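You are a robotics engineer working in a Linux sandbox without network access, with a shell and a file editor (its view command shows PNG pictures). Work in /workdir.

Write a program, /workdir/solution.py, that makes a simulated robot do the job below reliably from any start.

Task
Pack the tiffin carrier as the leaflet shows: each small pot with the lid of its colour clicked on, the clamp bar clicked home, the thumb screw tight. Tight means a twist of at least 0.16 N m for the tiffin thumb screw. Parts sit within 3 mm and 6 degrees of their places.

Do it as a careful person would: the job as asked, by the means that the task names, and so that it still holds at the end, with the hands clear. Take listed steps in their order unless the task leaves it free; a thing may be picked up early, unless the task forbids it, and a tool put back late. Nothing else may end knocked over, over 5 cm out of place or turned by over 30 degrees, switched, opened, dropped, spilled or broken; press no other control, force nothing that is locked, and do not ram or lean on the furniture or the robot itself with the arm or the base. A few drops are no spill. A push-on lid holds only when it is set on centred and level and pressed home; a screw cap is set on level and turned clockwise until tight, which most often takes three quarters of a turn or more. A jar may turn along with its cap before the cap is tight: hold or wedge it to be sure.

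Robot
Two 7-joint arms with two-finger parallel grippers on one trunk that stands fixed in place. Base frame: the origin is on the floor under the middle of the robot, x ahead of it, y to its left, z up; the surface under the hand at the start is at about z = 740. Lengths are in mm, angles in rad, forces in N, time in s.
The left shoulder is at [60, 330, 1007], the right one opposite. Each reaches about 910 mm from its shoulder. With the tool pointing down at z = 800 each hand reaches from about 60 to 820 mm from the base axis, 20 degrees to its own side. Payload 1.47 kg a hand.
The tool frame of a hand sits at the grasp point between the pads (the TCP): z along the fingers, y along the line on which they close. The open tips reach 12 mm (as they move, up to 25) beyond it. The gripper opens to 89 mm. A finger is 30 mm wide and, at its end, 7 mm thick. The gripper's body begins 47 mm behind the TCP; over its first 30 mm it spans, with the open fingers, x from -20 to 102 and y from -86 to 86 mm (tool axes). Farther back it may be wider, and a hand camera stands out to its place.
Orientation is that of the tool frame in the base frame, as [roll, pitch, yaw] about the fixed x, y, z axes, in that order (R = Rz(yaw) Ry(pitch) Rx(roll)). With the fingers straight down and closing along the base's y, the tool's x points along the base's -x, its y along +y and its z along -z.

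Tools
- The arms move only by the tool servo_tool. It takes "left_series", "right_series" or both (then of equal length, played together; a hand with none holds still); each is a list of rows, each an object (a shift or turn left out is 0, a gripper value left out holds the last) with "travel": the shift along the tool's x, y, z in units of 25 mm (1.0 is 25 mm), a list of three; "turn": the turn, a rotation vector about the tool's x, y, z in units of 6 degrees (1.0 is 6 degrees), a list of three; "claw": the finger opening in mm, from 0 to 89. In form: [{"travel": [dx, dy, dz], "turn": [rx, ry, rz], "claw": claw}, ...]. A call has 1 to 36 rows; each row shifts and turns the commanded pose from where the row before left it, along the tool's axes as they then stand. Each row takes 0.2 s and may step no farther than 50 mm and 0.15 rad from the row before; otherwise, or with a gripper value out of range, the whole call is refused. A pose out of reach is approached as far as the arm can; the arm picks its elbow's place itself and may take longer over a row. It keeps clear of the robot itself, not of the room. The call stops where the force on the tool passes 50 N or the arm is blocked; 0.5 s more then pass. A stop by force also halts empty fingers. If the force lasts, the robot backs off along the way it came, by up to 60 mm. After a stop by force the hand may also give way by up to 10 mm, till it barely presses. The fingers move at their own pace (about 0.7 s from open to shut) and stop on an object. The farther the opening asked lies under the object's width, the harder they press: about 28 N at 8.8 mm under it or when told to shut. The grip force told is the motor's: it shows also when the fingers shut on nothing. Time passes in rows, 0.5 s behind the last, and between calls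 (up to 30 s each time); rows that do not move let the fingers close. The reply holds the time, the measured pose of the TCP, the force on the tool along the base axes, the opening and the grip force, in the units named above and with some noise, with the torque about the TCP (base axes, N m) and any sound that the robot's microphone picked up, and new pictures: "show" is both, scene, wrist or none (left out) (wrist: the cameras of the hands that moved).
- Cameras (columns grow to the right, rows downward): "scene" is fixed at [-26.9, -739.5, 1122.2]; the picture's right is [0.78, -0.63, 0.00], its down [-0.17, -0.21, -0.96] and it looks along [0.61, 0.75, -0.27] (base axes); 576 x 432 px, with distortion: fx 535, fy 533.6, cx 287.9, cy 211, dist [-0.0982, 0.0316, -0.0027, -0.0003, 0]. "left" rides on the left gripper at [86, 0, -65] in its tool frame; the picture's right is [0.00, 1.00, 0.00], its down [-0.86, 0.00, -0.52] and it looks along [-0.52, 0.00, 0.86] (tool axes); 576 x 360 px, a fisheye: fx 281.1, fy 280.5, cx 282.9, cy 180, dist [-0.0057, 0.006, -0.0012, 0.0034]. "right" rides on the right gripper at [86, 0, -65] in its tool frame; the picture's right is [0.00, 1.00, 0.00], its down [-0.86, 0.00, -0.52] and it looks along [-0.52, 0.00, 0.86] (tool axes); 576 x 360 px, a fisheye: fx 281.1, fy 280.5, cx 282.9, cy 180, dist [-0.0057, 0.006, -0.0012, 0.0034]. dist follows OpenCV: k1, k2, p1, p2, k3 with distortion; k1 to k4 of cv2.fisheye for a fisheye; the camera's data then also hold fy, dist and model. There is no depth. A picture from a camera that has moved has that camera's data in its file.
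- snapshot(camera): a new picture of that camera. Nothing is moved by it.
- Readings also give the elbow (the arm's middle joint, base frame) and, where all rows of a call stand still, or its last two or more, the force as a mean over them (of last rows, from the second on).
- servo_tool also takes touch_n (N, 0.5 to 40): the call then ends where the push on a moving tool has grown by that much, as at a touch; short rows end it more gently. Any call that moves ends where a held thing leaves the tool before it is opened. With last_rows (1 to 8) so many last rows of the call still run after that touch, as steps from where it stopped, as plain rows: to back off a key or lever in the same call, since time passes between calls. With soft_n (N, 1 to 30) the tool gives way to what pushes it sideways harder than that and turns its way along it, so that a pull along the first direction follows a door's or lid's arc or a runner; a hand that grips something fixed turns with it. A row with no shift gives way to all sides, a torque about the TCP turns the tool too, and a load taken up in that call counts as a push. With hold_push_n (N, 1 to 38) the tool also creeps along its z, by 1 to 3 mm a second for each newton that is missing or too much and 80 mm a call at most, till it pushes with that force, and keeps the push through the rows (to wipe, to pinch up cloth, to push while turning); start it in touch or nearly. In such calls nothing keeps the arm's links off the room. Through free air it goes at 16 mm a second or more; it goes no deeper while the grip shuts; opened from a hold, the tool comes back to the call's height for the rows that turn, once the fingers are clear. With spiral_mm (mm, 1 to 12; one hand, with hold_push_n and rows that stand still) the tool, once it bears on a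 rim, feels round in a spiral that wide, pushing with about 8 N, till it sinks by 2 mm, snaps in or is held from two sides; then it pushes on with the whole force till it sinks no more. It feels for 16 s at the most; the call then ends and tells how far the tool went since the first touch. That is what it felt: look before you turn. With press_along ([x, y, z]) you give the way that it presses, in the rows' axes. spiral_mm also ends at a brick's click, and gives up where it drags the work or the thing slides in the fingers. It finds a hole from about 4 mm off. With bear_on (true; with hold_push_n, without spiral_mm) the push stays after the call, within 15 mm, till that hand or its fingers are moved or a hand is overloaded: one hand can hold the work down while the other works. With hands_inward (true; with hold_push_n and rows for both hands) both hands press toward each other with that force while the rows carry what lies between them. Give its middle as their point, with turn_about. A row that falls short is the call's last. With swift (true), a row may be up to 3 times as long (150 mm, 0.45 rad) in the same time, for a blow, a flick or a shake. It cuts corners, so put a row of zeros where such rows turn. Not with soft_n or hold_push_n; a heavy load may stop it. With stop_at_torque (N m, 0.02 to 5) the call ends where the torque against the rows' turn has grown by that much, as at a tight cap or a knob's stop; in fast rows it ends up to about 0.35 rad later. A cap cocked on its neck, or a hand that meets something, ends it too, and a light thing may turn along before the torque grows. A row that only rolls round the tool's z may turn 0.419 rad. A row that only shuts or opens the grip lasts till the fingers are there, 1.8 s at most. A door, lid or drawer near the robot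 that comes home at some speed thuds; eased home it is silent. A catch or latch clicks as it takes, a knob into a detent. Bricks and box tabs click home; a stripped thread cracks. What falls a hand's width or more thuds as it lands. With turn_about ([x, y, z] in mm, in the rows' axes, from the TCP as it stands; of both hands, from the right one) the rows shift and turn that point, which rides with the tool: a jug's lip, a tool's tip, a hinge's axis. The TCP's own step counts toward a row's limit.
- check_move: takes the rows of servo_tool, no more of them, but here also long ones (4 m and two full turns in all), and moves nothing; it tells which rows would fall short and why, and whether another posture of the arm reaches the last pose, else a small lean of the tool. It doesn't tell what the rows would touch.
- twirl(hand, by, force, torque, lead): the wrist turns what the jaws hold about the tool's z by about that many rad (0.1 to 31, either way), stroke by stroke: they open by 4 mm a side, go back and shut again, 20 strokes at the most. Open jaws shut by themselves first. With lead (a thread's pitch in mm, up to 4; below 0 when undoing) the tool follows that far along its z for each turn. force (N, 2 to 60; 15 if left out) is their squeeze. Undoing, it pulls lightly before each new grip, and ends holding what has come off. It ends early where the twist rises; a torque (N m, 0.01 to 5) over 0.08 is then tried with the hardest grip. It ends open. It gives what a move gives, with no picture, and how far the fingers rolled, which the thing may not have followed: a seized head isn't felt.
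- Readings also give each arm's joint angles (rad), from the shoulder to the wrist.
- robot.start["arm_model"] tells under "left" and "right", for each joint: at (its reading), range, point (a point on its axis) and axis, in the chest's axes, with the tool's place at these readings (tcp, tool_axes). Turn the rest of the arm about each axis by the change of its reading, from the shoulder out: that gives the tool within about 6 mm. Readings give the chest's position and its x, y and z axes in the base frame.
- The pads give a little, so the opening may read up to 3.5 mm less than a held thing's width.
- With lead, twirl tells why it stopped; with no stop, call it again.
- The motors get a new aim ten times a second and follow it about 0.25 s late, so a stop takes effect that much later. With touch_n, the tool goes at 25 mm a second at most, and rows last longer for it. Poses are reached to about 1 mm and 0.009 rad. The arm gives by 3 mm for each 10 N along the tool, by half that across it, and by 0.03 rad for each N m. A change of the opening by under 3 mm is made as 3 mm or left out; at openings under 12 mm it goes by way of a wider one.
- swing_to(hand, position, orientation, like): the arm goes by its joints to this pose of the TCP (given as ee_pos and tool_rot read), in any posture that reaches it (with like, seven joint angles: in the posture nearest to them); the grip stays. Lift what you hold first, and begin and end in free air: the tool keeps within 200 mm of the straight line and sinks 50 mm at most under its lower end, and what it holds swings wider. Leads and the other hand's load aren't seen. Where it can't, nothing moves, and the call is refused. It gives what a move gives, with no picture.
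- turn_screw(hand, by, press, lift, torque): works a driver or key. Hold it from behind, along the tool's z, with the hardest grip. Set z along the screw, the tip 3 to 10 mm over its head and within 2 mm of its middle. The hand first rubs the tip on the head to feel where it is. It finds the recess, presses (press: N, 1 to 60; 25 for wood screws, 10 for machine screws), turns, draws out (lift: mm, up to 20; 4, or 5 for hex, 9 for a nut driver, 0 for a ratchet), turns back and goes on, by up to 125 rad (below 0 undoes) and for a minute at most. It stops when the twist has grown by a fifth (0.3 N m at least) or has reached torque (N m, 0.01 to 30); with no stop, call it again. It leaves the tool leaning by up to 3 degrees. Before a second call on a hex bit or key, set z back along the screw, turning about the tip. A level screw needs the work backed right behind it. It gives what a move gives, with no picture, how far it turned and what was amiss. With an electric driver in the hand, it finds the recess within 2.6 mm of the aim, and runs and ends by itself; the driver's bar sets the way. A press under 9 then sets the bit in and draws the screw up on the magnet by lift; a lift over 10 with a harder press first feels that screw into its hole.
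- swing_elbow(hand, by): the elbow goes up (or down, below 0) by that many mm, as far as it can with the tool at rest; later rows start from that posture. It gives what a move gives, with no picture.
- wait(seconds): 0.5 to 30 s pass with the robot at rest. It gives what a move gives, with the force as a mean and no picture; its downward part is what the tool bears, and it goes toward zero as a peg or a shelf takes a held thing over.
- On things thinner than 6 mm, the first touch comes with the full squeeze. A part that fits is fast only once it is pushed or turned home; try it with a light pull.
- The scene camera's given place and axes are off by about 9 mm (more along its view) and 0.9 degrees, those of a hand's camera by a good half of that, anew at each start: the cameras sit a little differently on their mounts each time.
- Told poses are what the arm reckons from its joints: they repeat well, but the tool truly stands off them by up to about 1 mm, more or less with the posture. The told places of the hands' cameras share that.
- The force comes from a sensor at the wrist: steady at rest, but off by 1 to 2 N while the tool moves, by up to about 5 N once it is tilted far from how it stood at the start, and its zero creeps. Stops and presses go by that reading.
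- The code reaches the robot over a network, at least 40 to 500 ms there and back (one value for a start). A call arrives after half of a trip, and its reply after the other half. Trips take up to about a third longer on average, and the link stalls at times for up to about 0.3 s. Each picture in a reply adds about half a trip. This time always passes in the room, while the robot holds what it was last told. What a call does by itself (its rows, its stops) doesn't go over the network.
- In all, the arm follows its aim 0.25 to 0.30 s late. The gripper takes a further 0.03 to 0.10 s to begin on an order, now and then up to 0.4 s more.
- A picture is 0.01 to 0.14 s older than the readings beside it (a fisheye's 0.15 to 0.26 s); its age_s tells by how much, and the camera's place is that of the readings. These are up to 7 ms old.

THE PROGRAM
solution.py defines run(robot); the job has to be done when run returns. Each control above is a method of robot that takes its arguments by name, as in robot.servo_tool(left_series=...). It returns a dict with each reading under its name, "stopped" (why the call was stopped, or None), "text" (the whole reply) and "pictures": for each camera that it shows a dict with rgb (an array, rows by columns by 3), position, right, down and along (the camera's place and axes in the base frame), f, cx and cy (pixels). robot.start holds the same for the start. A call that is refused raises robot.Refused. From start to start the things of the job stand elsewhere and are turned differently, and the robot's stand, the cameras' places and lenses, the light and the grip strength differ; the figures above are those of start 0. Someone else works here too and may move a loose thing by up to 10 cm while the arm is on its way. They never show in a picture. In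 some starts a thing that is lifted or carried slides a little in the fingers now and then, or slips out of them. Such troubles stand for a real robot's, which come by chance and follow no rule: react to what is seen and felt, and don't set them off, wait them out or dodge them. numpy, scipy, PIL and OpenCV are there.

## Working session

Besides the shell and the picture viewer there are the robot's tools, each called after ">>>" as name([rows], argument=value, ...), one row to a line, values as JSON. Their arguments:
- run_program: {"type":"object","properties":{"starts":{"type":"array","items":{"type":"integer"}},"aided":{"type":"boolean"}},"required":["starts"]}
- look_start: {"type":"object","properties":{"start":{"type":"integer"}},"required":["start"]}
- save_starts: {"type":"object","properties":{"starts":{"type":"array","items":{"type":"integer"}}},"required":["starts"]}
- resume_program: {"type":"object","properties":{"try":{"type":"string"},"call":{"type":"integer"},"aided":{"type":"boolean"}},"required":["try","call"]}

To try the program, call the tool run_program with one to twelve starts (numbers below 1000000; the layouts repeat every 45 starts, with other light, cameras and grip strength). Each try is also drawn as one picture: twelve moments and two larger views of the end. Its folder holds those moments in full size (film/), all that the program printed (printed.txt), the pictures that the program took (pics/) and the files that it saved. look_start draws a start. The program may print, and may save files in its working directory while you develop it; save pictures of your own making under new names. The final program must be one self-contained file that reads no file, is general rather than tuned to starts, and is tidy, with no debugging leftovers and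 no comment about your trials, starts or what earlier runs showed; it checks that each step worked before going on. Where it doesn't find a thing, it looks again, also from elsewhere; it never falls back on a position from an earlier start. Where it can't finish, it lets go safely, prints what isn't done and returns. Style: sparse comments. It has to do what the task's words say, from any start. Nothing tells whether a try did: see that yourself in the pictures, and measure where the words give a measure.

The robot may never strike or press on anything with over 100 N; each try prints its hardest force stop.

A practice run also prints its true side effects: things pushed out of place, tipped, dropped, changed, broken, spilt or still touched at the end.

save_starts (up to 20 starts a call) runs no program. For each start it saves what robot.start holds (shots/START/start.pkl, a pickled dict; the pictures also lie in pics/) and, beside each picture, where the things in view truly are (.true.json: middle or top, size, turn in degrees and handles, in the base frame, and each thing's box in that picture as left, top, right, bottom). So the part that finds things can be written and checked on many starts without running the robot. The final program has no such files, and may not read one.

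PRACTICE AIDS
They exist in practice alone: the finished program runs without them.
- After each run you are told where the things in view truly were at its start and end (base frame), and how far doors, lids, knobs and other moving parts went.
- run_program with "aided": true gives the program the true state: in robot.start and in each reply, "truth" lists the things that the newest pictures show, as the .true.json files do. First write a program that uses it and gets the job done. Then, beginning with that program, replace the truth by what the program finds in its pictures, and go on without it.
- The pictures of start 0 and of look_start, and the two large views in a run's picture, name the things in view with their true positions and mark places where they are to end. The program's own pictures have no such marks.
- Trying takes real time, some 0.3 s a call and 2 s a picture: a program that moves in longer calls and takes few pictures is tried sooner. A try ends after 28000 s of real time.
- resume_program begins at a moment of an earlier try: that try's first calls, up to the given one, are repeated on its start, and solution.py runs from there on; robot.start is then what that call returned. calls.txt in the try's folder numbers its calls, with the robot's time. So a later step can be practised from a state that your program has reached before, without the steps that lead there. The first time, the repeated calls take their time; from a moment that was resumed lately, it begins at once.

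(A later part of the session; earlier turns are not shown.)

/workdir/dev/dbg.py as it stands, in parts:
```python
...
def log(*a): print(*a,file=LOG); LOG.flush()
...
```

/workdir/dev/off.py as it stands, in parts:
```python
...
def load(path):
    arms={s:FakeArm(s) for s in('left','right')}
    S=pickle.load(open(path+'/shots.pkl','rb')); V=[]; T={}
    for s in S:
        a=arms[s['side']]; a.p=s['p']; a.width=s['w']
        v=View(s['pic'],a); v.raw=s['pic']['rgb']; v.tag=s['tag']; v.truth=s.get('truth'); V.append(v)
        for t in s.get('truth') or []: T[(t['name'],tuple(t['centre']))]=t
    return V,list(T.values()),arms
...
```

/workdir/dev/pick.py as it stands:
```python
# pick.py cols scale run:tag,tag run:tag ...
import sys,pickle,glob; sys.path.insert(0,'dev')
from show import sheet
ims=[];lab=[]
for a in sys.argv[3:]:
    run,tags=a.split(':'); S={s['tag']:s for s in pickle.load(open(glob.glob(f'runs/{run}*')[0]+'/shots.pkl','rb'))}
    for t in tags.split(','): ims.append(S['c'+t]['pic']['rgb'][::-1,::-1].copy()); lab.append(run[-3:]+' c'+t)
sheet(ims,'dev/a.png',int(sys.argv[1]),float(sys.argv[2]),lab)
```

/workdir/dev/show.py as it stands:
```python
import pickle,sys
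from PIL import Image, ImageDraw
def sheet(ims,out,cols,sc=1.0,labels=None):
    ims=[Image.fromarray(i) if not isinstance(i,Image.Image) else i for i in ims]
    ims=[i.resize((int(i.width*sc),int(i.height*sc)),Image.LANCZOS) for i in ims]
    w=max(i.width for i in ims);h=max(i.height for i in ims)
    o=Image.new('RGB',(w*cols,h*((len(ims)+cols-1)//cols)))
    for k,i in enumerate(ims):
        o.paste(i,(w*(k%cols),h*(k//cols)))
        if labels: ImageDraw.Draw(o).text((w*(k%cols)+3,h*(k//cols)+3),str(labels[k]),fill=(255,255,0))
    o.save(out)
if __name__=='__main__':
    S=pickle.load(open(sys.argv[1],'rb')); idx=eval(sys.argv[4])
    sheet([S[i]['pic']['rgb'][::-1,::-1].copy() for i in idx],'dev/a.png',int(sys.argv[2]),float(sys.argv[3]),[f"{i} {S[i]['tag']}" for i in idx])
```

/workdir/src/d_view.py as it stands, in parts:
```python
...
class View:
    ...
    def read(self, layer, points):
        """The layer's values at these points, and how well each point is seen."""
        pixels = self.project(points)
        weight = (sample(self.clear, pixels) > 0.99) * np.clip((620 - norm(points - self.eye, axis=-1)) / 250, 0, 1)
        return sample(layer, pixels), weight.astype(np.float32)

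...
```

```bash
cd /workdir; awk '/STEP 7/{f=1} f{print} /c205/{exit}' runs/043_start47/log.txt | cut -c1-250; grep -n "out of reach" -A1 runs/043_start47/printed.txt | head -3
```

```text
STEP 7 the pickle pot lid clicked on
     grasp pickle pot lid [348.6 155.7 781.9] yaw -30 lean -30 False 39.5 room 10.0
  c188 r servo n19  p [ 349.2  155.6 1010.5] yaw -30 lean 0 F [ 0.3 -0.6 -0.4] T-0.02 w 51.6 0.0 q7 -1.2 E231,-253,1237  
  c189 r servo n1 {'show': 'wrist'} p [ 348.7  155.9 1010. ] yaw -30 lean 0 F [ 0.2 -0.3 -0.4] T-0.02 w 51.6 0.1 q7 -1.2 E231,-253,1237  
  shot 52
    take pickle pot lid [350.6 155.1 752. ] err [-0.4 -0.9 -0.2] dyaw 0.0 tilt 0/0 sc 0.86 n 71
     grasp pickle pot lid [348.4 156.3 781.9] yaw -30 lean -30 False 39.5 room 10.0
  c190 r servo n4  p [348.3 157.1 876.5] yaw -30 lean 30 F [ 0.   0.1 -0.2] T-0.04 w 51.6 0.0 q7 -0.9 E217,-187,1215  
  c191 r servo n1 {'show': 'wrist'} p [348.4 157.  876.6] yaw -30 lean 30 F [ 0.2 -0.2 -0.2] T-0.02 w 51.6 0.0 q7 -0.9 E217,-187,1215  
  shot 53
    take pickle pot lid [350.3 156.  752. ] err [-0.7 -0.  -0.2] dyaw 0.0 tilt 0/0 sc 0.85 n 143
     grasp pickle pot lid [348.2 157.2 781.9] yaw -30 lean -30 False 39.5 room 10.0
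  c192 r servo n2  p [348.2 157.4 820.3] yaw -30 lean 30 F [0.2 0.  0.3] T-0.01 w 51.6 0.1 q7 -0.8 E232,-174,1193  
  c193 r servo n1 {'show': 'wrist'} p [348.1 156.9 820. ] yaw -30 lean 30 F [ 0.2 -0.4 -0.4] T0.00 w 51.6 0.1 q7 -0.8 E232,-174,1193  
  shot 54
    take pickle pot lid [350.4 156.4 752. ] err [-0.6  0.4 -0.2] dyaw 0.0 tilt 0/0 sc 0.96 n 136
     grasp pickle pot lid [348.2 157.6 781.9] yaw -30 lean -30 False 39.5 room 10.0
  c194 r servo n3 {'touch_n': 8} p [348.9 157.3 805.8] yaw -30 lean 30 F [ 0.1 -0.4 -0.4] T0.00 w 51.6 0.0 q7 -0.8 E235,-171,1187  
  c195 r servo n8 {'touch_n': 5} p [348.3 157.3 781.8] yaw -30 lean 30 F [ 0.  -0.3 -0.4] T-0.01 w 51.6 0.0 q7 -0.7 E239,-165,1177  
  c196 r servo n1  p [348.2 157.4 782.1] yaw -30 lean 30 F [-0.2 -0.1  0. ] T-0.01 w 39.6 16.8 q7 -0.7 E240,-166,1177  
  c197 r servo n4  p [348.3 157.6 806.9] yaw -30 lean 30 F [ 0.2  0.  -0.6] T-0.03 w 39.6 16.9 q7 -0.8 E235,-172,1189  
  !! set_aside
  c198 r servo n7  p [ 348.2  157.1 1005.2] yaw -30 lean 30 F [ 0.4 -0.3 -0.7] T-0.01 w 39.6 16.3 q7 -1.0 E190,-202,1242  
  c199 r servo n12  p [ 301.7  191.3 1004.9] yaw -92 lean 23 F [ 0.3 -0.2 -0.6] T-0.03 w 39.6 17.0 q7 -0.3 E163,-74,1120  ['right hand out of reach, approached as far as the arm can: row 9 (row 9: the arm is stretched; short by 5.0 mm']
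  c200 r servo n4  p [299.  193.7 985. ] yaw -96 lean 24 F [ 0.8  0.3 -1.1] T-0.06 w 39.6 16.7 q7 -0.1 E180,-90,1137  ['right hand out of reach, approached as far as the arm can: row 1 (row 1: the arm would meet the other arm; sho']
  c201 r servo n36 {'touch_n': 4.5} p [298.9 193.6 984.9] yaw -96 lean 24 F [ 0.4  0.1 -0.7] T-0.05 w 39.6 16.3 q7 -0.1 E180,-89,1135  ['right hand out of reach, approached as far as the arm can: row 2 (row 2: the arm would meet the other arm; sho']
  !! set_aside
  c202 r servo n1  p [297.9 192.7 995.7] yaw -96 lean 24 F [ 0.  -0.1 -0.8] T-0.03 w 39.6 16.8 q7 -0.2 E162,-71,1111  ['right hand out of reach, approached as far as the arm can: row 1 (row 1: the arm is stretched; short by 9.0 mm']
  c203 r servo n4  p [297.2 192.4 995.1] yaw -97 lean 24 F [ 0.2 -0.1 -0.7] T-0.04 w 39.6 16.8 q7 -0.2 E164,-73,1115  ['right hand out of reach, approached as far as the arm can: row 1 (row 1: the arm is stretched; short by 5.0 mm']
  c204 r servo n4  p [296.7 193.  988.3] yaw -98 lean 24 F [-0.4  0.  -1.2] T0.03 w 39.6 16.7 q7 -0.2 E162,-68,1106  ['right hand out of reach, approached as far as the arm can: row 1 (row 1: the arm would meet the other arm; sho']
  c205 r servo n36 {'touch_n': 4.5} p [296.3 193.4 987.9] yaw -98 lean 24 F [-0.3 -0.3 -0.9] T0.01 w 39.6 16.6 q7 -0.2 E162,-68,1106  ['right hand out of reach, approached as far as the arm can: row 36 (row 36: the arm would meet the other arm; s']
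```

```bash
cd /workdir; awk '/STEP 1 /{f=1} f{print} /c143/{exit}' runs/043_start51/log.txt | grep -v "  shot\|      fit\|grasp " | sed -E 's/ q7.*E[-0-9,]+//; s/stopped in row.*changed.*/TOUCH/' | cut -c1-170 | awk 'NR>38'
```

```text
  c77 l servo n15  p [ 556.   -10.7 1026.3] yaw 90 lean 0 F [ 0.   0.  -2.3] T-0.01 w 5.5 27.1  
  c78 l servo n1 {'show': 'wrist'} p [ 555.9  -10.3 1026. ] yaw 90 lean 0 F [-0.1  0.1 -2.3] T0.00 w 5.5 27.3  
    hold rice tin [-0.1 56.1 55.3] ax [ 0.1 -0.5] [499.8 -10.4 970.7] err [-0.  -0.4 -0.8] dyaw -0.3 tilt 0/1
    carrier True frame [499.8 -10.  752. ] err [-0.2  0.   0. ] dyaw -0.0 tilt 0/0
  c79 l servo n3 {'touch_n': 4.5} p [ 555.2   -9.9 1020.2] yaw 90 lean 1 F [ 0.3  0.1 -2. ] T0.00 w 5.5 27.3  
  c80 l servo n13 {'touch_n': 3.5} p [ 555.3   -9.8 1008. ] yaw 90 lean 1 F [ 0.   0.2 -2.4] T0.00 w 5.5 26.9  
  c81 l servo n36 {'touch_n': 4.5} p [556.   -9.3 900.1] yaw 90 lean 1 F [ 0.  -0.1 -2.3] T0.01 w 5.5 27.8  
  c82 l servo n26 {'touch_n': 4.5} p [556.8 -10.6 822.5] yaw 90 lean 1 F [ 0.2  0.1 -2.2] T0.01 w 5.5 28.0  
  c83 l servo n23 {'touch_n': 3} p [555.1  -9.8 812. ] yaw 90 lean 0 F [ 0.   0.1 -1.1] T0.01 w 5.5 27.5 TOUCH
    lower True want [499.8 -10.  758.3] got [499.1  -9.9 756.6]
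  c84 l servo n1  p [555.1  -9.9 812.1] yaw 90 lean 0 F [0.2 0.1 0.6] T0.02 w 16.1 0.1  
  c85 l servo n17  p [ 554.1   -9.8 1008.8] yaw 90 lean 0 F [0.4 0.2 0.6] T0.00 w 16.1 0.0  
  c86 l servo n4  p [ 478.9   25.7 1007.5] yaw 120 lean 0 F [ 0.4  0.3 -0.2] T0.01 w 69.6 0.1  
  c87 l servo n1 {'show': 'wrist'} p [ 478.7   24.6 1008.6] yaw 120 lean 0 F [0.1 0.1 0.7] T0.00 w 69.6 0.0  
  c88 l servo n8  p [ 459.8  -10.9 1011.1] yaw 180 lean 0 F [0.  0.  0.3] T0.00 w 69.6 0.0  
  c89 l servo n1 {'show': 'wrist'} p [ 459.7  -10.8 1011.4] yaw 180 lean 0 F [-0.1  0.   0.5] T0.00 w 69.6 0.1  
    take rice tin [499.3 -10.1 758.3] err [-0.7 -0.1  0.8] dyaw -0.1 tilt 0/0 sc 0.80 n 384
    take frame [498.7 -10.3 752. ] err [-1.3 -0.3  0. ] dyaw -0.7 tilt 0/0 sc 0.68 n 954
    nested True (array([498. ,  -9.9, 755.5]), array([ 1.4, -0.3]), np.float32(0.9)) [499.3 -10.1 758.3] err [-0.7 -0.1  0.8] dyaw -0.1 tilt 0/0
DONE 1 call 89 116s [499.3 -10.1 758.3] err [-0.7 -0.1  0.8] dyaw -0.1 tilt 0/0
STEP 2 the dal tin in the frame
  c90 l servo n8  p [ 566.   326.2 1011.5] yaw 140 lean 0 F [ 0.3 -0.7  0.7] T0.01 w 19.9 0.1  
  c91 l servo n1 {'show': 'wrist'} p [ 565.7  327.  1011.2] yaw 140 lean 0 F [-0.1 -0.1  0.5] T0.00 w 19.9 0.2  
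    take dal tin [601.7 371.  752. ] err [-0.3 -0.   0.5] dyaw -0.5 tilt 0/0 sc 0.98 n 192
  c92 l servo n3  p [564.6 328.9 900.4] yaw 140 lean 0 F [ 0.  -0.1  0.7] T0.01 w 19.9 0.1  
  c93 l servo n1 {'show': 'wrist'} p [564.4 329.1 900.1] yaw 140 lean 0 F [-0.1 -0.2  0.4] T0.01 w 19.9 0.1  
    take dal tin [601.6 371.1 752. ] err [-0.4  0.1  0.5] dyaw -0.5 tilt 0/0 sc 0.97 n 361
  c94 l servo n2  p [564.5 329.1 842.8] yaw 140 lean 0 F [0.1 0.  0.6] T0.01 w 19.9 0.0  
  c95 l servo n1 {'show': 'wrist'} p [564.4 329.4 842.9] yaw 140 lean 0 F [-0.1  0.   0.6] T0.01 w 19.9 0.0  
    take dal tin [601.5 371.1 752. ] err [-0.5  0.1  0.5] dyaw -0.6 tilt 0/0 sc 0.88 n 507
  c96 l servo n3 {'touch_n': 8} p [565.3 329.2 829. ] yaw 139 lean 0 F [ 0.  -0.2  0.7] T0.01 w 19.9 0.1  
  c97 l servo n8 {'touch_n': 5} p [564.5 330.  805.3] yaw 139 lean 0 F [ 0.2 -0.1  0.6] T0.01 w 19.9 0.1  
  c98 l servo n1  p [565.5 327.8 805.3] yaw 139 lean 0 F [0.1 0.  0.6] T0.01 w 19.9 0.0  
  c99 l servo n1  p [565.5 327.9 805.3] yaw 139 lean 0 F [ 0.1 -0.1  0.6] T0.01 w 19.9 0.1  
  c100 l servo n1  p [565.7 328.  805.4] yaw 140 lean 0 F [ 0.  -0.3  0.6] T0.01 w 19.9 0.1  
  c101 l servo n1  p [565.5 328.  805.6] yaw 140 lean 0 F [-0.1 -0.5  0.9] T0.03 w 5.5 27.0  
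  c102 l servo n4  p [565.9 327.3 830.7] yaw 140 lean 0 F [ 0.3 -0.2 -2. ] T0.00 w 5.5 27.1  
  c103 l servo n7  p [ 565.4  326.8 1025.5] yaw 140 lean 0 F [ 0.3 -0.2 -2.1] T0.01 w 5.5 27.7  
  c104 l servo n12  p [ 442.7  -10.  1025.5] yaw 90 lean 0 F [ 0.2 -0.3 -1.6] T0.01 w 5.5 27.0  
  c105 l servo n1 {'show': 'wrist'} p [ 442.7   -9.9 1025.7] yaw 90 lean 0 F [ 0.1 -0.4 -1.9] T0.01 w 5.5 27.1  
    hold dal tin [ -0.  -56.4  54.9] ax [0.1 0.4] [498.9 -10.  970.6] err [-0.2  0.  -0.9] dyaw -0.7 tilt 0/1
    carrier True rice tin [499.3 -10.1 758.3] err [-0.7 -0.1  0.8] dyaw -0.1 tilt 0/0
  c106 l servo n3 {'touch_n': 4.5} p [ 442.8  -10.1 1019. ] yaw 90 lean 0 F [-0.1 -0.1 -1.8] T0.01 w 5.5 27.4  
  c107 l servo n12 {'touch_n': 3.5} p [ 442.9   -9.9 1007.6] yaw 90 lean 0 F [ 0.1  0.  -1.9] T0.01 w 5.5 26.8  
  c108 l servo n36 {'touch_n': 4.5} p [442.5 -10.  899.6] yaw 90 lean 0 F [ 0.5 -0.3 -1.4] T0.04 w 5.5 27.4  
  c109 l servo n13 {'touch_n': 4.5} p [442.8 -10.1 860.7] yaw 90 lean 0 F [ 0.5  0.  -1.7] T0.03 w 5.5 26.7  
  c110 l servo n21 {'touch_n': 3} p [442.6 -10.3 851.8] yaw 90 lean 0 F [ 0.3 -0.2 -1.3] T0.01 w 5.5 27.0 TOUCH
    lower True want [499.  -10.2 798.3] got [498.9 -10.4 796.8]
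  c111 l servo n1  p [442.2 -10.6 851.3] yaw 90 lean 0 F [ 0.  -0.2  0.5] T0.02 w 16.1 0.1  
  c112 l servo n14  p [ 443.4  -10.4 1009.9] yaw 90 lean 0 F [ 0.1 -0.5  0.8] T0.01 w 16.1 0.0  
  c113 l servo n4  p [ 479.9   25.4 1009.3] yaw 120 lean 0 F [ 0.2 -0.4  1. ] T0.01 w 70.0 0.1  
  c114 l servo n1 {'show': 'wrist'} p [ 479.7   25.3 1009.2] yaw 120 lean 0 F [-0.1 -0.3  0.9] T0.01 w 70.0 0.1  
  c115 l servo n8  p [ 458.5  -10.4 1010.3] yaw 180 lean 0 F [0.1 0.  0.4] T0.01 w 70.0 0.0  
  c116 l servo n1 {'show': 'wrist'} p [ 458.6  -10.4 1010.6] yaw 180 lean 0 F [0.2 0.  0.6] T0.01 w 70.0 0.2  
    take dal tin [498.4 -10.1 798.3] err [-0.6 -0.1  0.8] dyaw -0.3 tilt 0/0 sc 0.87 n 382
    take frame [498.3 -11.  752. ] err [-1.7 -1.   0. ] dyaw -1.6 tilt 0/0 sc 0.65 n 800
    nested True (array([498.2, -10.4, 797.2]), array([0.2, 0.6]), np.float32(0.87)) [498.4 -10.1 798.3] err [-0.6 -0.1  0.8] dyaw -0.3 tilt 0/0
DONE 2 call 116 71s [498.4 -10.1 798.3] err [-0.6 -0.1  0.8] dyaw -0.3 tilt 0/0
STEP 3 the egg curry tin in the frame
  c117 l servo n10  p [ 301.7  378.6 1009.9] yaw -100 lean 0 F [-0.2  0.   0.7] T0.01 w 20.4 0.1  
  c118 l servo n1 {'show': 'wrist'} p [ 302.6  378.6 1010.1] yaw -100 lean 0 F [0.1 0.  0.7] T0.01 w 20.4 0.0  
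    take egg curry tin [356.9 368.2 752. ] err [-0.1 -0.8  0.5] dyaw -0.0 tilt 0/0 sc 1.00 n 192
  c119 l servo n3  p [302.  378.2 901.2] yaw -100 lean 0 F [ 0.1 -0.3  0.9] T0.01 w 20.4 0.1  
  c120 l servo n1 {'show': 'wrist'} p [301.8 378.1 901.2] yaw -100 lean 0 F [ 0.1 -0.3  0.7] T0.02 w 20.4 0.0  
    take egg curry tin [356.8 368.4 752. ] err [-0.2 -0.6  0.5] dyaw -0.1 tilt 0/0 sc 0.99 n 366
  c121 l servo n2  p [301.8 378.2 843. ] yaw -100 lean 0 F [ 0.2 -0.3  0.6] T0.01 w 20.4 0.1  
  c122 l servo n1 {'show': 'wrist'} p [301.9 378.2 843.3] yaw -100 lean 0 F [ 0.2 -0.3  0.7] T0.02 w 20.4 0.1  
    take egg curry tin [356.9 368.6 752. ] err [-0.1 -0.4  0.5] dyaw -0.1 tilt 0/0 sc 0.95 n 318
  c123 l servo n3 {'touch_n': 8} p [301.9 378.7 830.4] yaw -100 lean 0 F [-0.1 -0.1  0.7] T0.02 w 20.4 0.1  
  c124 l servo n9 {'touch_n': 5} p [302.6 378.5 805.3] yaw -100 lean 0 F [ 0.2 -0.1  0.5] T0.01 w 20.4 0.2  
  c125 l servo n1  p [302.6 378.5 805.5] yaw -100 lean 0 F [0.2 0.  0.6] T0.01 w 20.4 0.1  
  c126 l servo n1  p [301.4 378.8 805.1] yaw -100 lean 0 F [ 0.3 -0.1  0.6] T0.01 w 20.4 0.0  
  c127 l servo n1  p [301.4 378.8 805.1] yaw -100 lean 0 F [-0.3 -0.2  1.8] T-0.03 w 5.5 27.1  
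  c128 l servo n4  p [301.5 378.3 830.2] yaw -100 lean 0 F [-0.1 -0.3 -2.6] T0.00 w 5.5 27.3  
  c129 l servo n7  p [ 301.1  378.1 1025.5] yaw -100 lean 0 F [-0.1 -0.2 -2.2] T0.01 w 5.5 27.9  
  c130 l servo n14  p [ 441.9   -9.5 1025.5] yaw -92 lean 0 F [ 0.  -0.3 -2.3] T0.00 w 5.5 27.3  
  c131 l servo n1 {'show': 'wrist'} p [ 442.2   -8.9 1025.9] yaw -92 lean 0 F [ 0.  -0.3 -2.2] T0.00 w 5.5 27.7  
    hold egg curry tin [ 0.6 55.7 66.6] ax [-0.9  0.9] [498.2 -10.  959.6] err [ 1.4 -1.4 -1.9] dyaw 0.1 tilt 1/3
    carrier False dal tin [515.7 -10.3 798.3] err [-1.3 -0.3  0.8] dyaw 17.7 tilt 0/0
  c132 l servo n1  p [ 442.    -8.8 1040.5] yaw -92 lean 0 F [-0.1 -0.3 -2.3] T0.01 w 5.5 27.3  
  c133 l servo n1  p [ 459.   -11.8 1037.1] yaw -88 lean 1 F [ 0.2 -0.2 -2.4] T0.01 w 5.5 27.5  
  c134 l servo n1 {'show': 'wrist'} p [ 458.8  -11.7 1037.4] yaw -88 lean 1 F [ 0.1 -0.2 -2.3] T0.01 w 5.5 27.2  
    hold egg curry tin [ 0.6 55.7 67.1] ax [-1.   1.2] [515.5 -10.4 971.1] err [ 1.6 -1.5 -2.4] dyaw -0.3 tilt 0/3
    carrier True dal tin [515.7 -10.3 798.3] err [-1.3 -0.3  0.8] dyaw 17.7 tilt 0/0
  c135 l servo n3 {'touch_n': 4.5} p [ 458.6  -11.4 1030.4] yaw -88 lean 1 F [ 0.1 -0.3 -2.2] T0.01 w 5.5 27.7  
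  c136 l servo n13 {'touch_n': 3.5} p [ 459.   -11.5 1018.2] yaw -89 lean 2 F [-0.1 -0.6 -2.2] T0.01 w 5.5 27.7  
  c137 l servo n35 {'touch_n': 4.5} p [458.  -12.2 995.1] yaw -89 lean 2 F [-0.3 -0.2 -1.4] T0.04 w 5.5 27.7 TOUCH
    lower False want [515.7 -10.8 838.3] got [515.3 -11.6 929.3]
  c138 l servo n2  p [ 458.   -11.9 1037.6] yaw -89 lean 2 F [ 0.3 -0.1 -2.7] T0.00 w 5.5 26.9  
  c139 l servo n1  p [ 459.4  -11.  1038. ] yaw -88 lean 1 F [-0.2 -0.1 -2.2] T0.01 w 5.5 27.4  
  c140 l servo n1 {'show': 'wrist'} p [ 459.   -11.4 1037.9] yaw -88 lean 1 F [-0.2 -0.4 -2.3] T0.01 w 5.5 27.1  
    hold egg curry tin [ 0.6 55.7 66.5] ax [-0.7  0.8] [515.9 -10.3 972.5] err [ 0.8 -0.2 -2.1] dyaw 1.0 tilt 0/3
    carrier True dal tin [515.7 -10.3 798.3] err [-1.3 -0.3  0.8] dyaw 17.7 tilt 0/0
  c141 l servo n3 {'touch_n': 4.5} p [ 459.6   -9.9 1029.9] yaw -89 lean 1 F [ 0.  -0.3 -2.3] T0.01 w 5.5 27.1  
  c142 l servo n13 {'touch_n': 3.5} p [ 459.5   -9.8 1017.9] yaw -89 lean 1 F [ 0.1 -0.1 -2.2] T0.01 w 5.5 26.7  
  c143 l servo n35 {'touch_n': 4.5} p [459.3 -10.3 996. ] yaw -89 lean 1 F [ 0.1 -0.1 -2.1] T0.02 w 5.5 28.0 TOUCH
```

```bash
cd /workdir; python3 - <<'EOF'
import pickle,numpy as np
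S=pickle.load(open('runs/043_start51/shots.pkl','rb'))
last=None
for s in S:
    if 110<int(s['tag'][1:])<330:
        T={t['name']:t for t in s['truth']}
        row=' '.join('%s %s %d|'%(n[:9],np.round(T[n]['centre']).astype(int).tolist(),T[n]['yaw']) for n in ('tiffin frame','rice tin','dal tin') if n in T)
        if row!=last and row: print(s['tag'],row)
        last=row
EOF
python3 dev/pick.py 3 0.9 043_start51:116,131,140; grep -n "nested\|TROUBLE\|take frame\|DONE [34]" runs/043_start51/log.txt | cut -c1-150
```

```text
c114 tiffin fr [500, -10, 856] -90| rice tin [499, -10, 780] -90| dal tin [499, -10, 820] -90|
c118 rice tin [499, -10, 780] -90| dal tin [499, -10, 820] -90|
c122 tiffin fr [500, -10, 856] -90| rice tin [499, -10, 780] -90| dal tin [499, -10, 820] -90|
c131 tiffin fr [517, -11, 856] -107| rice tin [517, -10, 780] -108| dal tin [517, -10, 820] -108|
c146 tiffin fr [518, -10, 856] -107| rice tin [518, -10, 780] -108| dal tin [517, -10, 820] -108|
c152 tiffin fr [518, -10, 856] -108| rice tin [518, -10, 780] -108| dal tin [517, -10, 820] -108|
c158 tiffin fr [518, -10, 856] -108| rice tin [518, -10, 780] -108| dal tin [518, -10, 820] -108|
c164 tiffin fr [518, -9, 856] -109| rice tin [519, -9, 780] -110| dal tin [518, -9, 820] -110|
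c170 tiffin fr [518, -10, 856] -109| rice tin [519, -9, 780] -110| dal tin [518, -9, 820] -109|
c256 tiffin fr [518, -10, 856] -111| rice tin [519, -9, 780] -112| dal tin [519, -10, 820] -111|
c279 tiffin fr [517, -10, 856] -112| rice tin [518, -10, 780] -113| dal tin [518, -11, 820] -113|
c311 tiffin fr [517, -11, 856] -113| rice tin [518, -11, 780] -113| dal tin [518, -11, 820] -113|
25:    take frame [500.    0.6 752. ] err [-0.  10.6  0. ] dyaw 0.0 tilt 0/0 sc 0.81 n 464
82:    take frame [499.8 -10.  752. ] err [-0.2  0.   0. ] dyaw -0.0 tilt 0/0 sc 0.93 n 954
175:    take frame [498.7 -10.3 752. ] err [-1.3 -0.3  0. ] dyaw -0.7 tilt 0/0 sc 0.68 n 954
176:    nested True (array([498. ,  -9.9, 755.5]), array([ 1.4, -0.3]), np.float32(0.9)) [499.3 -10.1 758.3] err [-0.7 -0.1  0.8] dyaw -0.1 tilt 0/0
226:    take frame [498.3 -11.  752. ] err [-1.7 -1.   0. ] dyaw -1.6 tilt 0/0 sc 0.65 n 800
227:    nested True (array([498.2, -10.4, 797.2]), array([0.2, 0.6]), np.float32(0.87)) [498.4 -10.1 798.3] err [-0.6 -0.1  0.8] dyaw -0.3 tilt 0/0
404:  !! TROUBLE 197 the egg curry tin does not go into its place
524:    nested True (array([519. , -10.7, 838.1]), array([-0.8,  0.5]), np.float32(0.97)) [518.6 -10.5 838.3] err [-0.4 -0.5  0.8] dyaw -0.5 tilt 0/0
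525:DONE 3 call 258 130s [518.6 -10.5 838.3] err [-0.4 -0.5  0.8] dyaw -0.5 tilt 0/0
645:    nested True (array([518.5, -11.6, 877.6]), array([0. , 0.2]), np.float32(0.9)) [518.6 -11.5 878.3] err [-0.4  0.5  0.8] dyaw -0.2 tilt 0/0
646:DONE 4 call 321 193s [518.6 -11.5 878.3] err [-0.4  0.5  0.8] dyaw -0.2 tilt 0/0
1062:    nested True (array([517.3, -12.4, 917.7]), array([ 0.4, -0.2]), np.float64(0.84)) [517.3 -12.3 918.3] err [-0.7 -1.3  0.3] dyaw 0.0 tilt 0/0
```

View /workdir/dev/a.png

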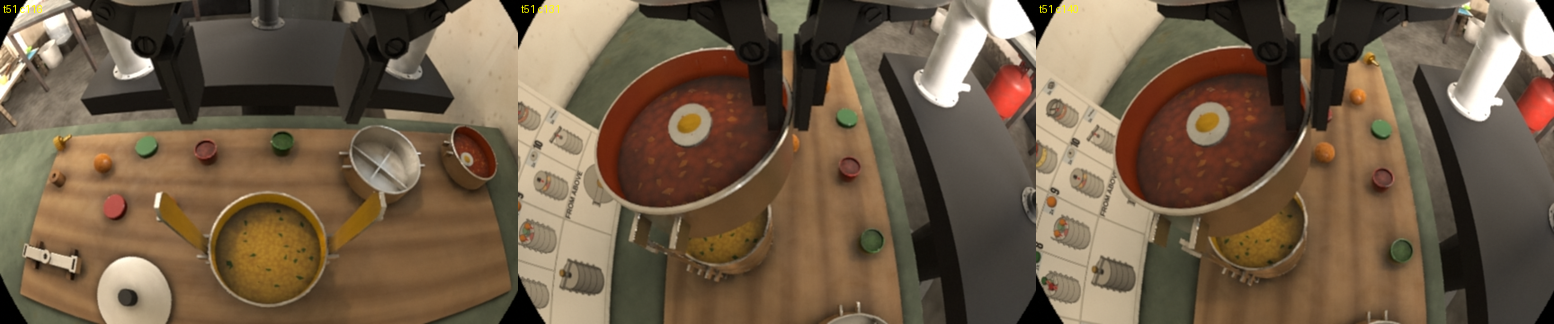

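```bash
cd /workdir; python3 - <<'EOF'
import pickle,numpy as np,glob,re
for r in sorted(glob.glob('runs/03[469]*')+glob.glob('runs/043*')):
    S=pickle.load(open(r+'/shots.pkl','rb')); out=[]; last=None
    L=open(r+'/log.txt').read()
    done={int(a):int(b) for a,b in re.findall(r'DONE (\d+) call (\d+)',L)}
    if 4 not in done: continue
    def rel(s,names):
        T={t['name']:t for t in s['truth'] or []}
        ref=T.get('tiffin frame')
        if not ref: return None
        return ' '.join('%d,%d'%tuple((np.array(T[n]['centre'])-ref['centre'])[:2]) if n in T else '-' for n in names)
    for k,names in ((1,['rice tin']),(4,['rice tin','dal tin','egg curry tin','divided tin']),(99,['rice tin','dal tin','egg curry tin','divided tin','tiffin lid'])):
        c=[rel(s,names) for s in S if done.get(min(k,13),0)-6<=int(s['tag'][1:])<=done.get(k,9999)+(25 if k>1 else 0)]
        c=[x for x in c if x]; out.append(c[-1] if c else '?')
    print(r[5:],' | '.join(out))
print()
for r in sorted(glob.glob('runs/0[2-4]*/log.txt')):
    seen=set()
    for m in re.finditer(r'hold (.*?) \[(.*?)\] ax \[(.*?)\].*tilt (\d+)/(\d+)',open(r).read()):
        n=m[1]; p=np.array(m[2].split(),float); t=int(m[5])
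        nom=55 if 'tin' in n else {'lid':37.5,'clamp bar':28}.get(n,39 if n.endswith('pot') else None)
        if nom and (abs(p[2]-nom)>4 or (t>4)) and n not in seen: seen.add(n); print(r[5:17],n,p,t)
EOF
```

```text
034_start11 2,-1 | 0,-1 -1,-1 -1,-1 -1,-1 | 0,-2 -1,-2 -1,-2 0,-2 0,-2
034_start12 1,1 | 0,0 0,0 0,0 0,0 | -1,-1 -1,-1 -1,-1 -1,-1 -1,-1
034_start13 0,0 | 0,0 -1,0 -1,0 -1,0 | -1,0 -1,-1 -1,-1 -1,0 -1,0
034_start5 1,0 | 1,0 0,0 1,0 1,-1 | 0,0 0,0 1,1 1,1 0,1
034_start9 -1,-1 | 0,-1 0,-1 0,-1 1,-1 | -1,-1 -1,-2 0,-2 0,-2 0,-2
036_start16 -1,0 | -1,0 -1,0 -1,0 -1,-1 | -1,0 0,-1 0,-1 0,-1 0,-2
036_start17 0,0 | 0,0 -1,-1 -1,0 0,0 | -1,-1 -1,-1 -2,-1 -1,-1 -1,-1
036_start18 1,-1 | 0,-1 -1,-1 0,-1 0,-1 | -1,-1 -1,-1 -1,-1 -1,-1 -2,-1
036_start19 0,-1 | 1,-1 1,-1 1,-1 2,-1 | 0,-1 1,-1 1,-2 0,-1 61,-178
036_start58 2,-2 | 1,-2 0,-2 0,-2 -1,-2 | 0,-2 0,-2 -1,-2 0,-2 -1,-2
039_start49 0,1 | 0,1 0,1 -1,1 -1,1 | 1,1 0,1 0,1 -1,1 -1,1
039_start59 0,0 | 0,0 0,-1 -1,-1 -1,-1 | 0,-1 0,-1 -1,-1 0,-2 -1,-1
039_start60 0,2 | 0,1 0,1 -1,1 0,1 | 0,1 0,1 -1,1 -1,1 -1,1
039_start61 0,0 | 1,1 0,1 0,2 0,2 | 0,0 -1,0 -1,1 0,1 0,1
039_start64 0,0 | -1,0 -1,0 -1,0 -1,0 | -1,-1 -2,-1 -2,-1 -1,-1 -1,0
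043_start45 0,1 | 0,1 0,1 -1,1 0,1 | 0,1 -1,1 -1,1 -1,1 -1,1
043_start46 -1,0 | -1,0 0,0 - 0,0 | -1,-1 -1,-1 0,0 0,0 0,0
043_start47 -1,-1 | -1,-2 -1,-1 -1,-1 0,-1 | -1,-2 -1,-1 -1,-1 0,-1 36,-180
043_start48 0,-2 | 0,-2 0,-2 0,-2 0,-1 | 0,-2 -1,-2 0,-2 0,-1 0,-1
043_start51 0,0 | 1,0 1,0 1,-1 2,-1 | 0,0 0,0 0,0 1,0 0,0
043_start52 0,0 | 0,-1 1,-1 1,-1 1,-1 | 0,-1 0,-1 1,0 1,0 1,0
043_start53 0,2 | 0,1 0,0 1,0 1,0 | 0,0 0,0 1,0 1,0 1,0
043_start55 1,-1 | 1,0 0,-1 -1,-1 -1,0 | 0,-1 -1,-1 -1,-1 -1,0 -1,0

031_start4/l clamp bar [ 2.4  0.2 18.4] 0
032_start4/l divided tin [  0.9 -56.5  59.9] 1
036_start58/ rice tin [  0.4 -55.5  65.2] 2
039_start49/ egg curry tin [ 0.5 56.7 59.3] 2
043_start45/ divided tin [-0.  57.  59.4] 0
043_start51/ egg curry tin [ 0.6 55.7 66.6] 3
043_start51/ chutney pot [ 4.1 -0.1 45.7] 0
```

```bash
cd /workdir && wc -l src/*.py && cat src/a_head.py src/b_dims.py src/c_arm.py
```

```text
   72 src/a_head.py
   10 src/b_dims.py
  192 src/c_arm.py
  212 src/d_view.py
   91 src/e_shapes.py
   72 src/f_maps.py
  239 src/g_things.py
  230 src/h_scene.py
  616 src/m_job.py
 1734 total
"""Packs the tiffin carrier in the order of its leaflet. Lengths in mm, angles in rad, base frame."""
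import copy
from collections import namedtuple
from functools import lru_cache

import cv2
import numpy as np
from scipy.spatial.transform import Rotation

rad, norm = np.radians, np.linalg.norm
UP = np.array([0.0, 0.0, 1.0])
DOWN = np.diag([-1.0, 1.0, -1.0])


class Trouble(Exception):
    """A step has gone wrong; it may be tried again."""


def turn(vector):
    return cv2.Rodrigues(np.asarray(vector, float))[0]


def rotvec(R):
    return Rotation.from_matrix(R).as_rotvec()


def spin(angle):
    return turn(UP * angle)


def heading(angle):
    return np.array([np.cos(angle), np.sin(angle), 0.0])


def bearing(v):
    return np.arctan2(v[1], v[0])


def wrap(angle, period=2 * np.pi):
    return (angle + period / 2) % period - period / 2


def unit(v):
    return v / norm(v)


def at(p, z):
    return np.array([p[0], p[1], z], float)


def down(yaw):
    """Fingers down, the camera looking towards this bearing."""
    return spin(yaw) @ DOWN


def yaw_of(R):
    return bearing(R[:, 1]) - np.pi / 2


def align(a, b):
    """The smallest turn that takes direction a to direction b."""
    axis = np.cross(a, b)
    return turn(axis / max(norm(axis), 1e-9) * np.arctan2(norm(axis), a @ b))


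def angle_between(R, other):
    return norm(rotvec(R.T @ other))


def tip_depth(opening):
    """How far the finger tips reach beyond the TCP."""
    return float(np.interp(opening, [0, 20, 34, 42, 60, 75, 89], [24.4, 25.1, 24.6, 23.8, 21.0, 17.3, 12.2]))


BOARD, TABLE, OVERHEAD, CRUISE = 752.0, 740.0, 971.0, 1010.0
TIN_RADIUS, TIN_WALL, TIN_HEIGHT, TIN_PITCH, TIN_FLOOR, LUG_TOP = 57.3, 56.2, 45.0, 40.0, 5.0, 38.3
BASE_HEIGHT, FRAME_HEIGHT = 6.3, 209.0
COMPARTMENT, CAP_SEAT, BAR_SEAT = 33.0, 16.0, 197.0
SCREW_ON_BAR, SCREW_LOOSE, SCREW_TIGHT = 43.5, 34.5, 27.0
# In the frame's axes: the board's middle and half size. In the board's: the screw's holder and the bar's rests.
BOARD_MIDDLE, BOARD_HALF = np.array([0.0, -50.0, 0.0]), np.array([430.0, 165.0])
FIXTURES = [(385, -60, 22, 15), (305, 85, 12, 22), (385, 85, 12, 22)]


# ---------------------------------------------------------------- arms

UPRIGHT = [-0.2, -0.5, 0.0, 2.15, 0.0, 1.5, 0.0]


class Arm:
    def __init__(self, robot, side, state):
        self.robot, self.side, self.state = robot, side, state
        model = robot.start['arm_model'][side]
        chest = np.array(robot.start['chest position'])
        self.rest, self.limits = np.array(model['at']), np.array(model['range'])
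        self.points = np.array(model['point']) + chest
        self.axes = np.array([unit(np.array(a)) for a in model['axis']])
        self.tcp = np.array(model['tcp']) + chest
        self.tool = Rotation.from_matrix(np.array(model['tool_axes']).T).as_matrix()
        self.shoulder, self.sign = self.points[0], 1 if side == 'left' else -1
        self.mount, self.wood, self.snapped = np.zeros(7), WOOD, False
        self.aim = self.p, self.R

    def reading(self, name):
        return np.array(self.state[f'{self.side}_{name}'], float)

    p = property(lambda self: self.reading('ee_pos'))
    R = property(lambda self: Rotation.from_euler('xyz', self.reading('tool_rot')).as_matrix())
    q = property(lambda self: self.reading('joint angles'))
    width = property(lambda self: float(self.reading('width')))
    force = property(lambda self: self.reading('ft_force'))

    def call(self, control, **args):
        reply = getattr(self.robot, control)(**args)
        self.state.update(reply)
        self.snapped |= 'snap' in reply['text']
        if control != 'servo_tool':
            self.aim = self.p, self.R
        return reply

    def roll(self, p, R):
        """The wrist's roll away from the middle of its range."""
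        return wrap(yaw_of(R) - bearing(p - self.shoulder) - np.pi)

    def spare(self, p):
        """How much farther out the hand could reach at this place."""
        return np.interp(p[2], [770, 900, 960, 1030, 1100], [718, 702, 686, 658, 620]) - norm((p - self.shoulder)[:2])

    def within(self, p):
        return p + min(0, self.spare(p)) * heading(bearing(p - self.shoulder))

    def chain(self, q):
        R, t, points, axes = np.eye(3), np.zeros(3), [], []
        for point, axis, change in zip(self.points, self.axes, q - self.rest):
            points.append(R @ point + t)
            axes.append(R @ axis)
            step = turn(axis * change)
            R, t = R @ step, t + R @ (point - step @ point)
        return R @ self.tcp + t, R @ self.tool, np.array(points), np.array(axes)

    def solve(self, p, R, q):
        """Joint angles near q for this pose, the last joint unbounded; None if out of reach."""
        q = q.copy()
        for _ in range(40):
            here, axes_here, points, axes = self.chain(q)
            error = np.r_[(p - here) / 300, rotvec(R @ axes_here.T)]
            if norm(error) < 1e-3:
                return q
            J = np.c_[np.cross(axes, here - points) / 300, axes].T
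            step = J.T @ np.linalg.solve(J @ J.T + 2e-3 * np.eye(6), error)
            q += step * min(1, 0.4 / np.abs(step).max())
            q[:6] = np.clip(q[:6], self.limits[:6, 0], self.limits[:6, 1])
        return None

    def path(self, p, R, step=45.0, laps=0):
        """Poses along a straight line, the turn split into a lean and a roll about the tool's z."""
        p0, R0 = self.aim
        lean = rotvec(align(R0[:, 2], R[:, 2]))
        roll = rotvec((turn(lean) @ R0).T @ R)[2] + 2 * np.pi * laps
        n = int(max(1, np.ceil(norm(p - p0) / step), np.ceil(np.hypot(norm(lean), roll) / 0.14)))
        return [(p0 + (p - p0) * s, turn(lean * s) @ R0 @ spin(roll * s)) for s in np.arange(1, n + 1) / n]

    def follow(self, poses, q):
        for p, R in poses[len(poses) % 3 or 3:][::3] + poses[-1:]:
            q = self.solve(p, R, q)
            if q is None:
                break
        return q

    def play(self, poses, claw=None, **options):
        """Rows count from the commanded pose, which the reading strays from a little: the aim keeps track of it."""
        for first in range(0, len(poses), 36):
            (p0, R0), rows = self.aim, []
            for p, R in poses[first:first + 36]:
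                rows.append({'travel': (R0.T @ (p - p0) / 25).tolist(), 'turn': (rotvec(R0.T @ R) / rad(6)).tolist()})
                p0, R0 = p, R
            if claw is not None:
                rows[0]['claw'] = float(claw)
            reply = self.rows(rows, **options)
            self.aim = self.p, self.R
            if reply['stopped']:
                break
            if norm(self.p - p) < 1.6 and angle_between(R, self.R) < 0.015:
                self.aim = p + 0.3 * (self.p - p), R @ turn(0.3 * rotvec(R.T @ self.R))
        return reply

    def rows(self, rows, **options):
        return self.call('servo_tool', **{self.side + '_series': rows}, **options)

    def go(self, p, R=None, step=45.0, claw=None, **options):
        """Straight to a pose, rolling the way that keeps the last joint within its range."""
        p, R = np.array(p, float), self.R if R is None else R
        laps = 0
        if angle_between(self.R, R) > 0.1 or norm((p - self.p)[:2]) > 30:
            q = self.follow(self.path(p, R), self.q)
            if q is not None and abs(q[6]) > np.pi:
                _, tool, _, axes = self.chain(q)
                laps = -int(np.sign(q[6] * (axes[6] @ tool[:, 2])))
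        return self.play(self.path(p, R, step, laps), claw, **options)

    def move(self, p, R=None, **options):
        """A move through free air."""
        stopped = self.go(p, R, **options)['stopped']
        if stopped:
            raise Trouble(stopped)

    def rise(self, z, step=30.0):
        if self.p[2] < z - 2:
            if self.spare(at(self.p, z)) < 0 and self.p[2] < 840:
                self.move(at(self.p, 860), step=step)
            self.move(self.within(at(self.p, z)), step=step)

    def retire(self):
        """Out of the other arm's way, with the elbow straight up."""
        self.rise(1075)
        try:
            self.call('swing_to', hand=self.side, position=[310, 390 * self.sign, 1090], orientation=[np.pi, 0, 0],
                      like=UPRIGHT)
        except self.robot.Refused:
            self.move([320, 340 * self.sign, 1090], down(np.pi))

    def travel(self, p, R, **options):
        """Over the carrier to a pose at least as high. An elbow that strays towards the wall is set right first."""
        if self.sign * (self.reading('elbow') - self.shoulder)[1] > 150 or abs(self.q[0]) > 2.4:
            self.retire()
        self.rise(CRUISE)
        self.move(self.within(p), R, **options)

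    def settle(self, p, R):
        for _ in range(3):
            if norm(self.p - p) < 0.8 and angle_between(self.R, R) < 0.006:
                break
            self.move(p, R)

    def feel(self, p, R, step, force):
        """Moves till it touches something; tells whether it did."""
        stopped = self.go(p, R, step=step, touch_n=force)['stopped']
        if stopped and 'as was asked' not in stopped:
            raise Trouble(stopped)
        return bool(stopped)

    def grip(self, opening):
        return self.rows([{'claw': float(np.clip(opening, 0, 89))}])

    def press(self, force):
        """From a light touch, pushes down till something snaps or the force is reached, and comes back.

        The arm gives way askew under an upright load, so the rows lead along that way and nothing is dragged.
        """
        tcp, _, points, axes = self.chain(self.q)
        J = np.cross(axes, tcp - UP * tip_depth(self.width) - points)
        way = J.T @ J[:, 2]
        travel, rest, steps = self.R.T @ way / way[2] * 2 / 25, self.force[2] - 2, 0
        while steps < 18 and not self.snapped and self.force[2] - rest < force:
            self.rows([{'travel': (-travel).tolist()}, {}])
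            steps += 1
        self.rows([{'travel': travel.tolist()}] * steps + [{}])
        self.aim = self.p, self.R

    def twist(self, torque):
        """Grips and rolls clockwise in small steps till this twist is felt, then lets go; tells whether it was."""
        opening, rest = self.width, self.reading('torque')[2]
        self.grip(0)
        for _ in range(90):
            self.rows([{'turn': [0, 0, 0.15]}, {}, {}])
            felt = self.reading('torque')[2] - rest
            if felt >= torque:
                break
        self.grip(opening)
        self.aim = self.p, self.R
        return felt >= torque

    def look(self):
        return View(self.rows([{}], show='wrist')['pictures'][self.side], self)
```

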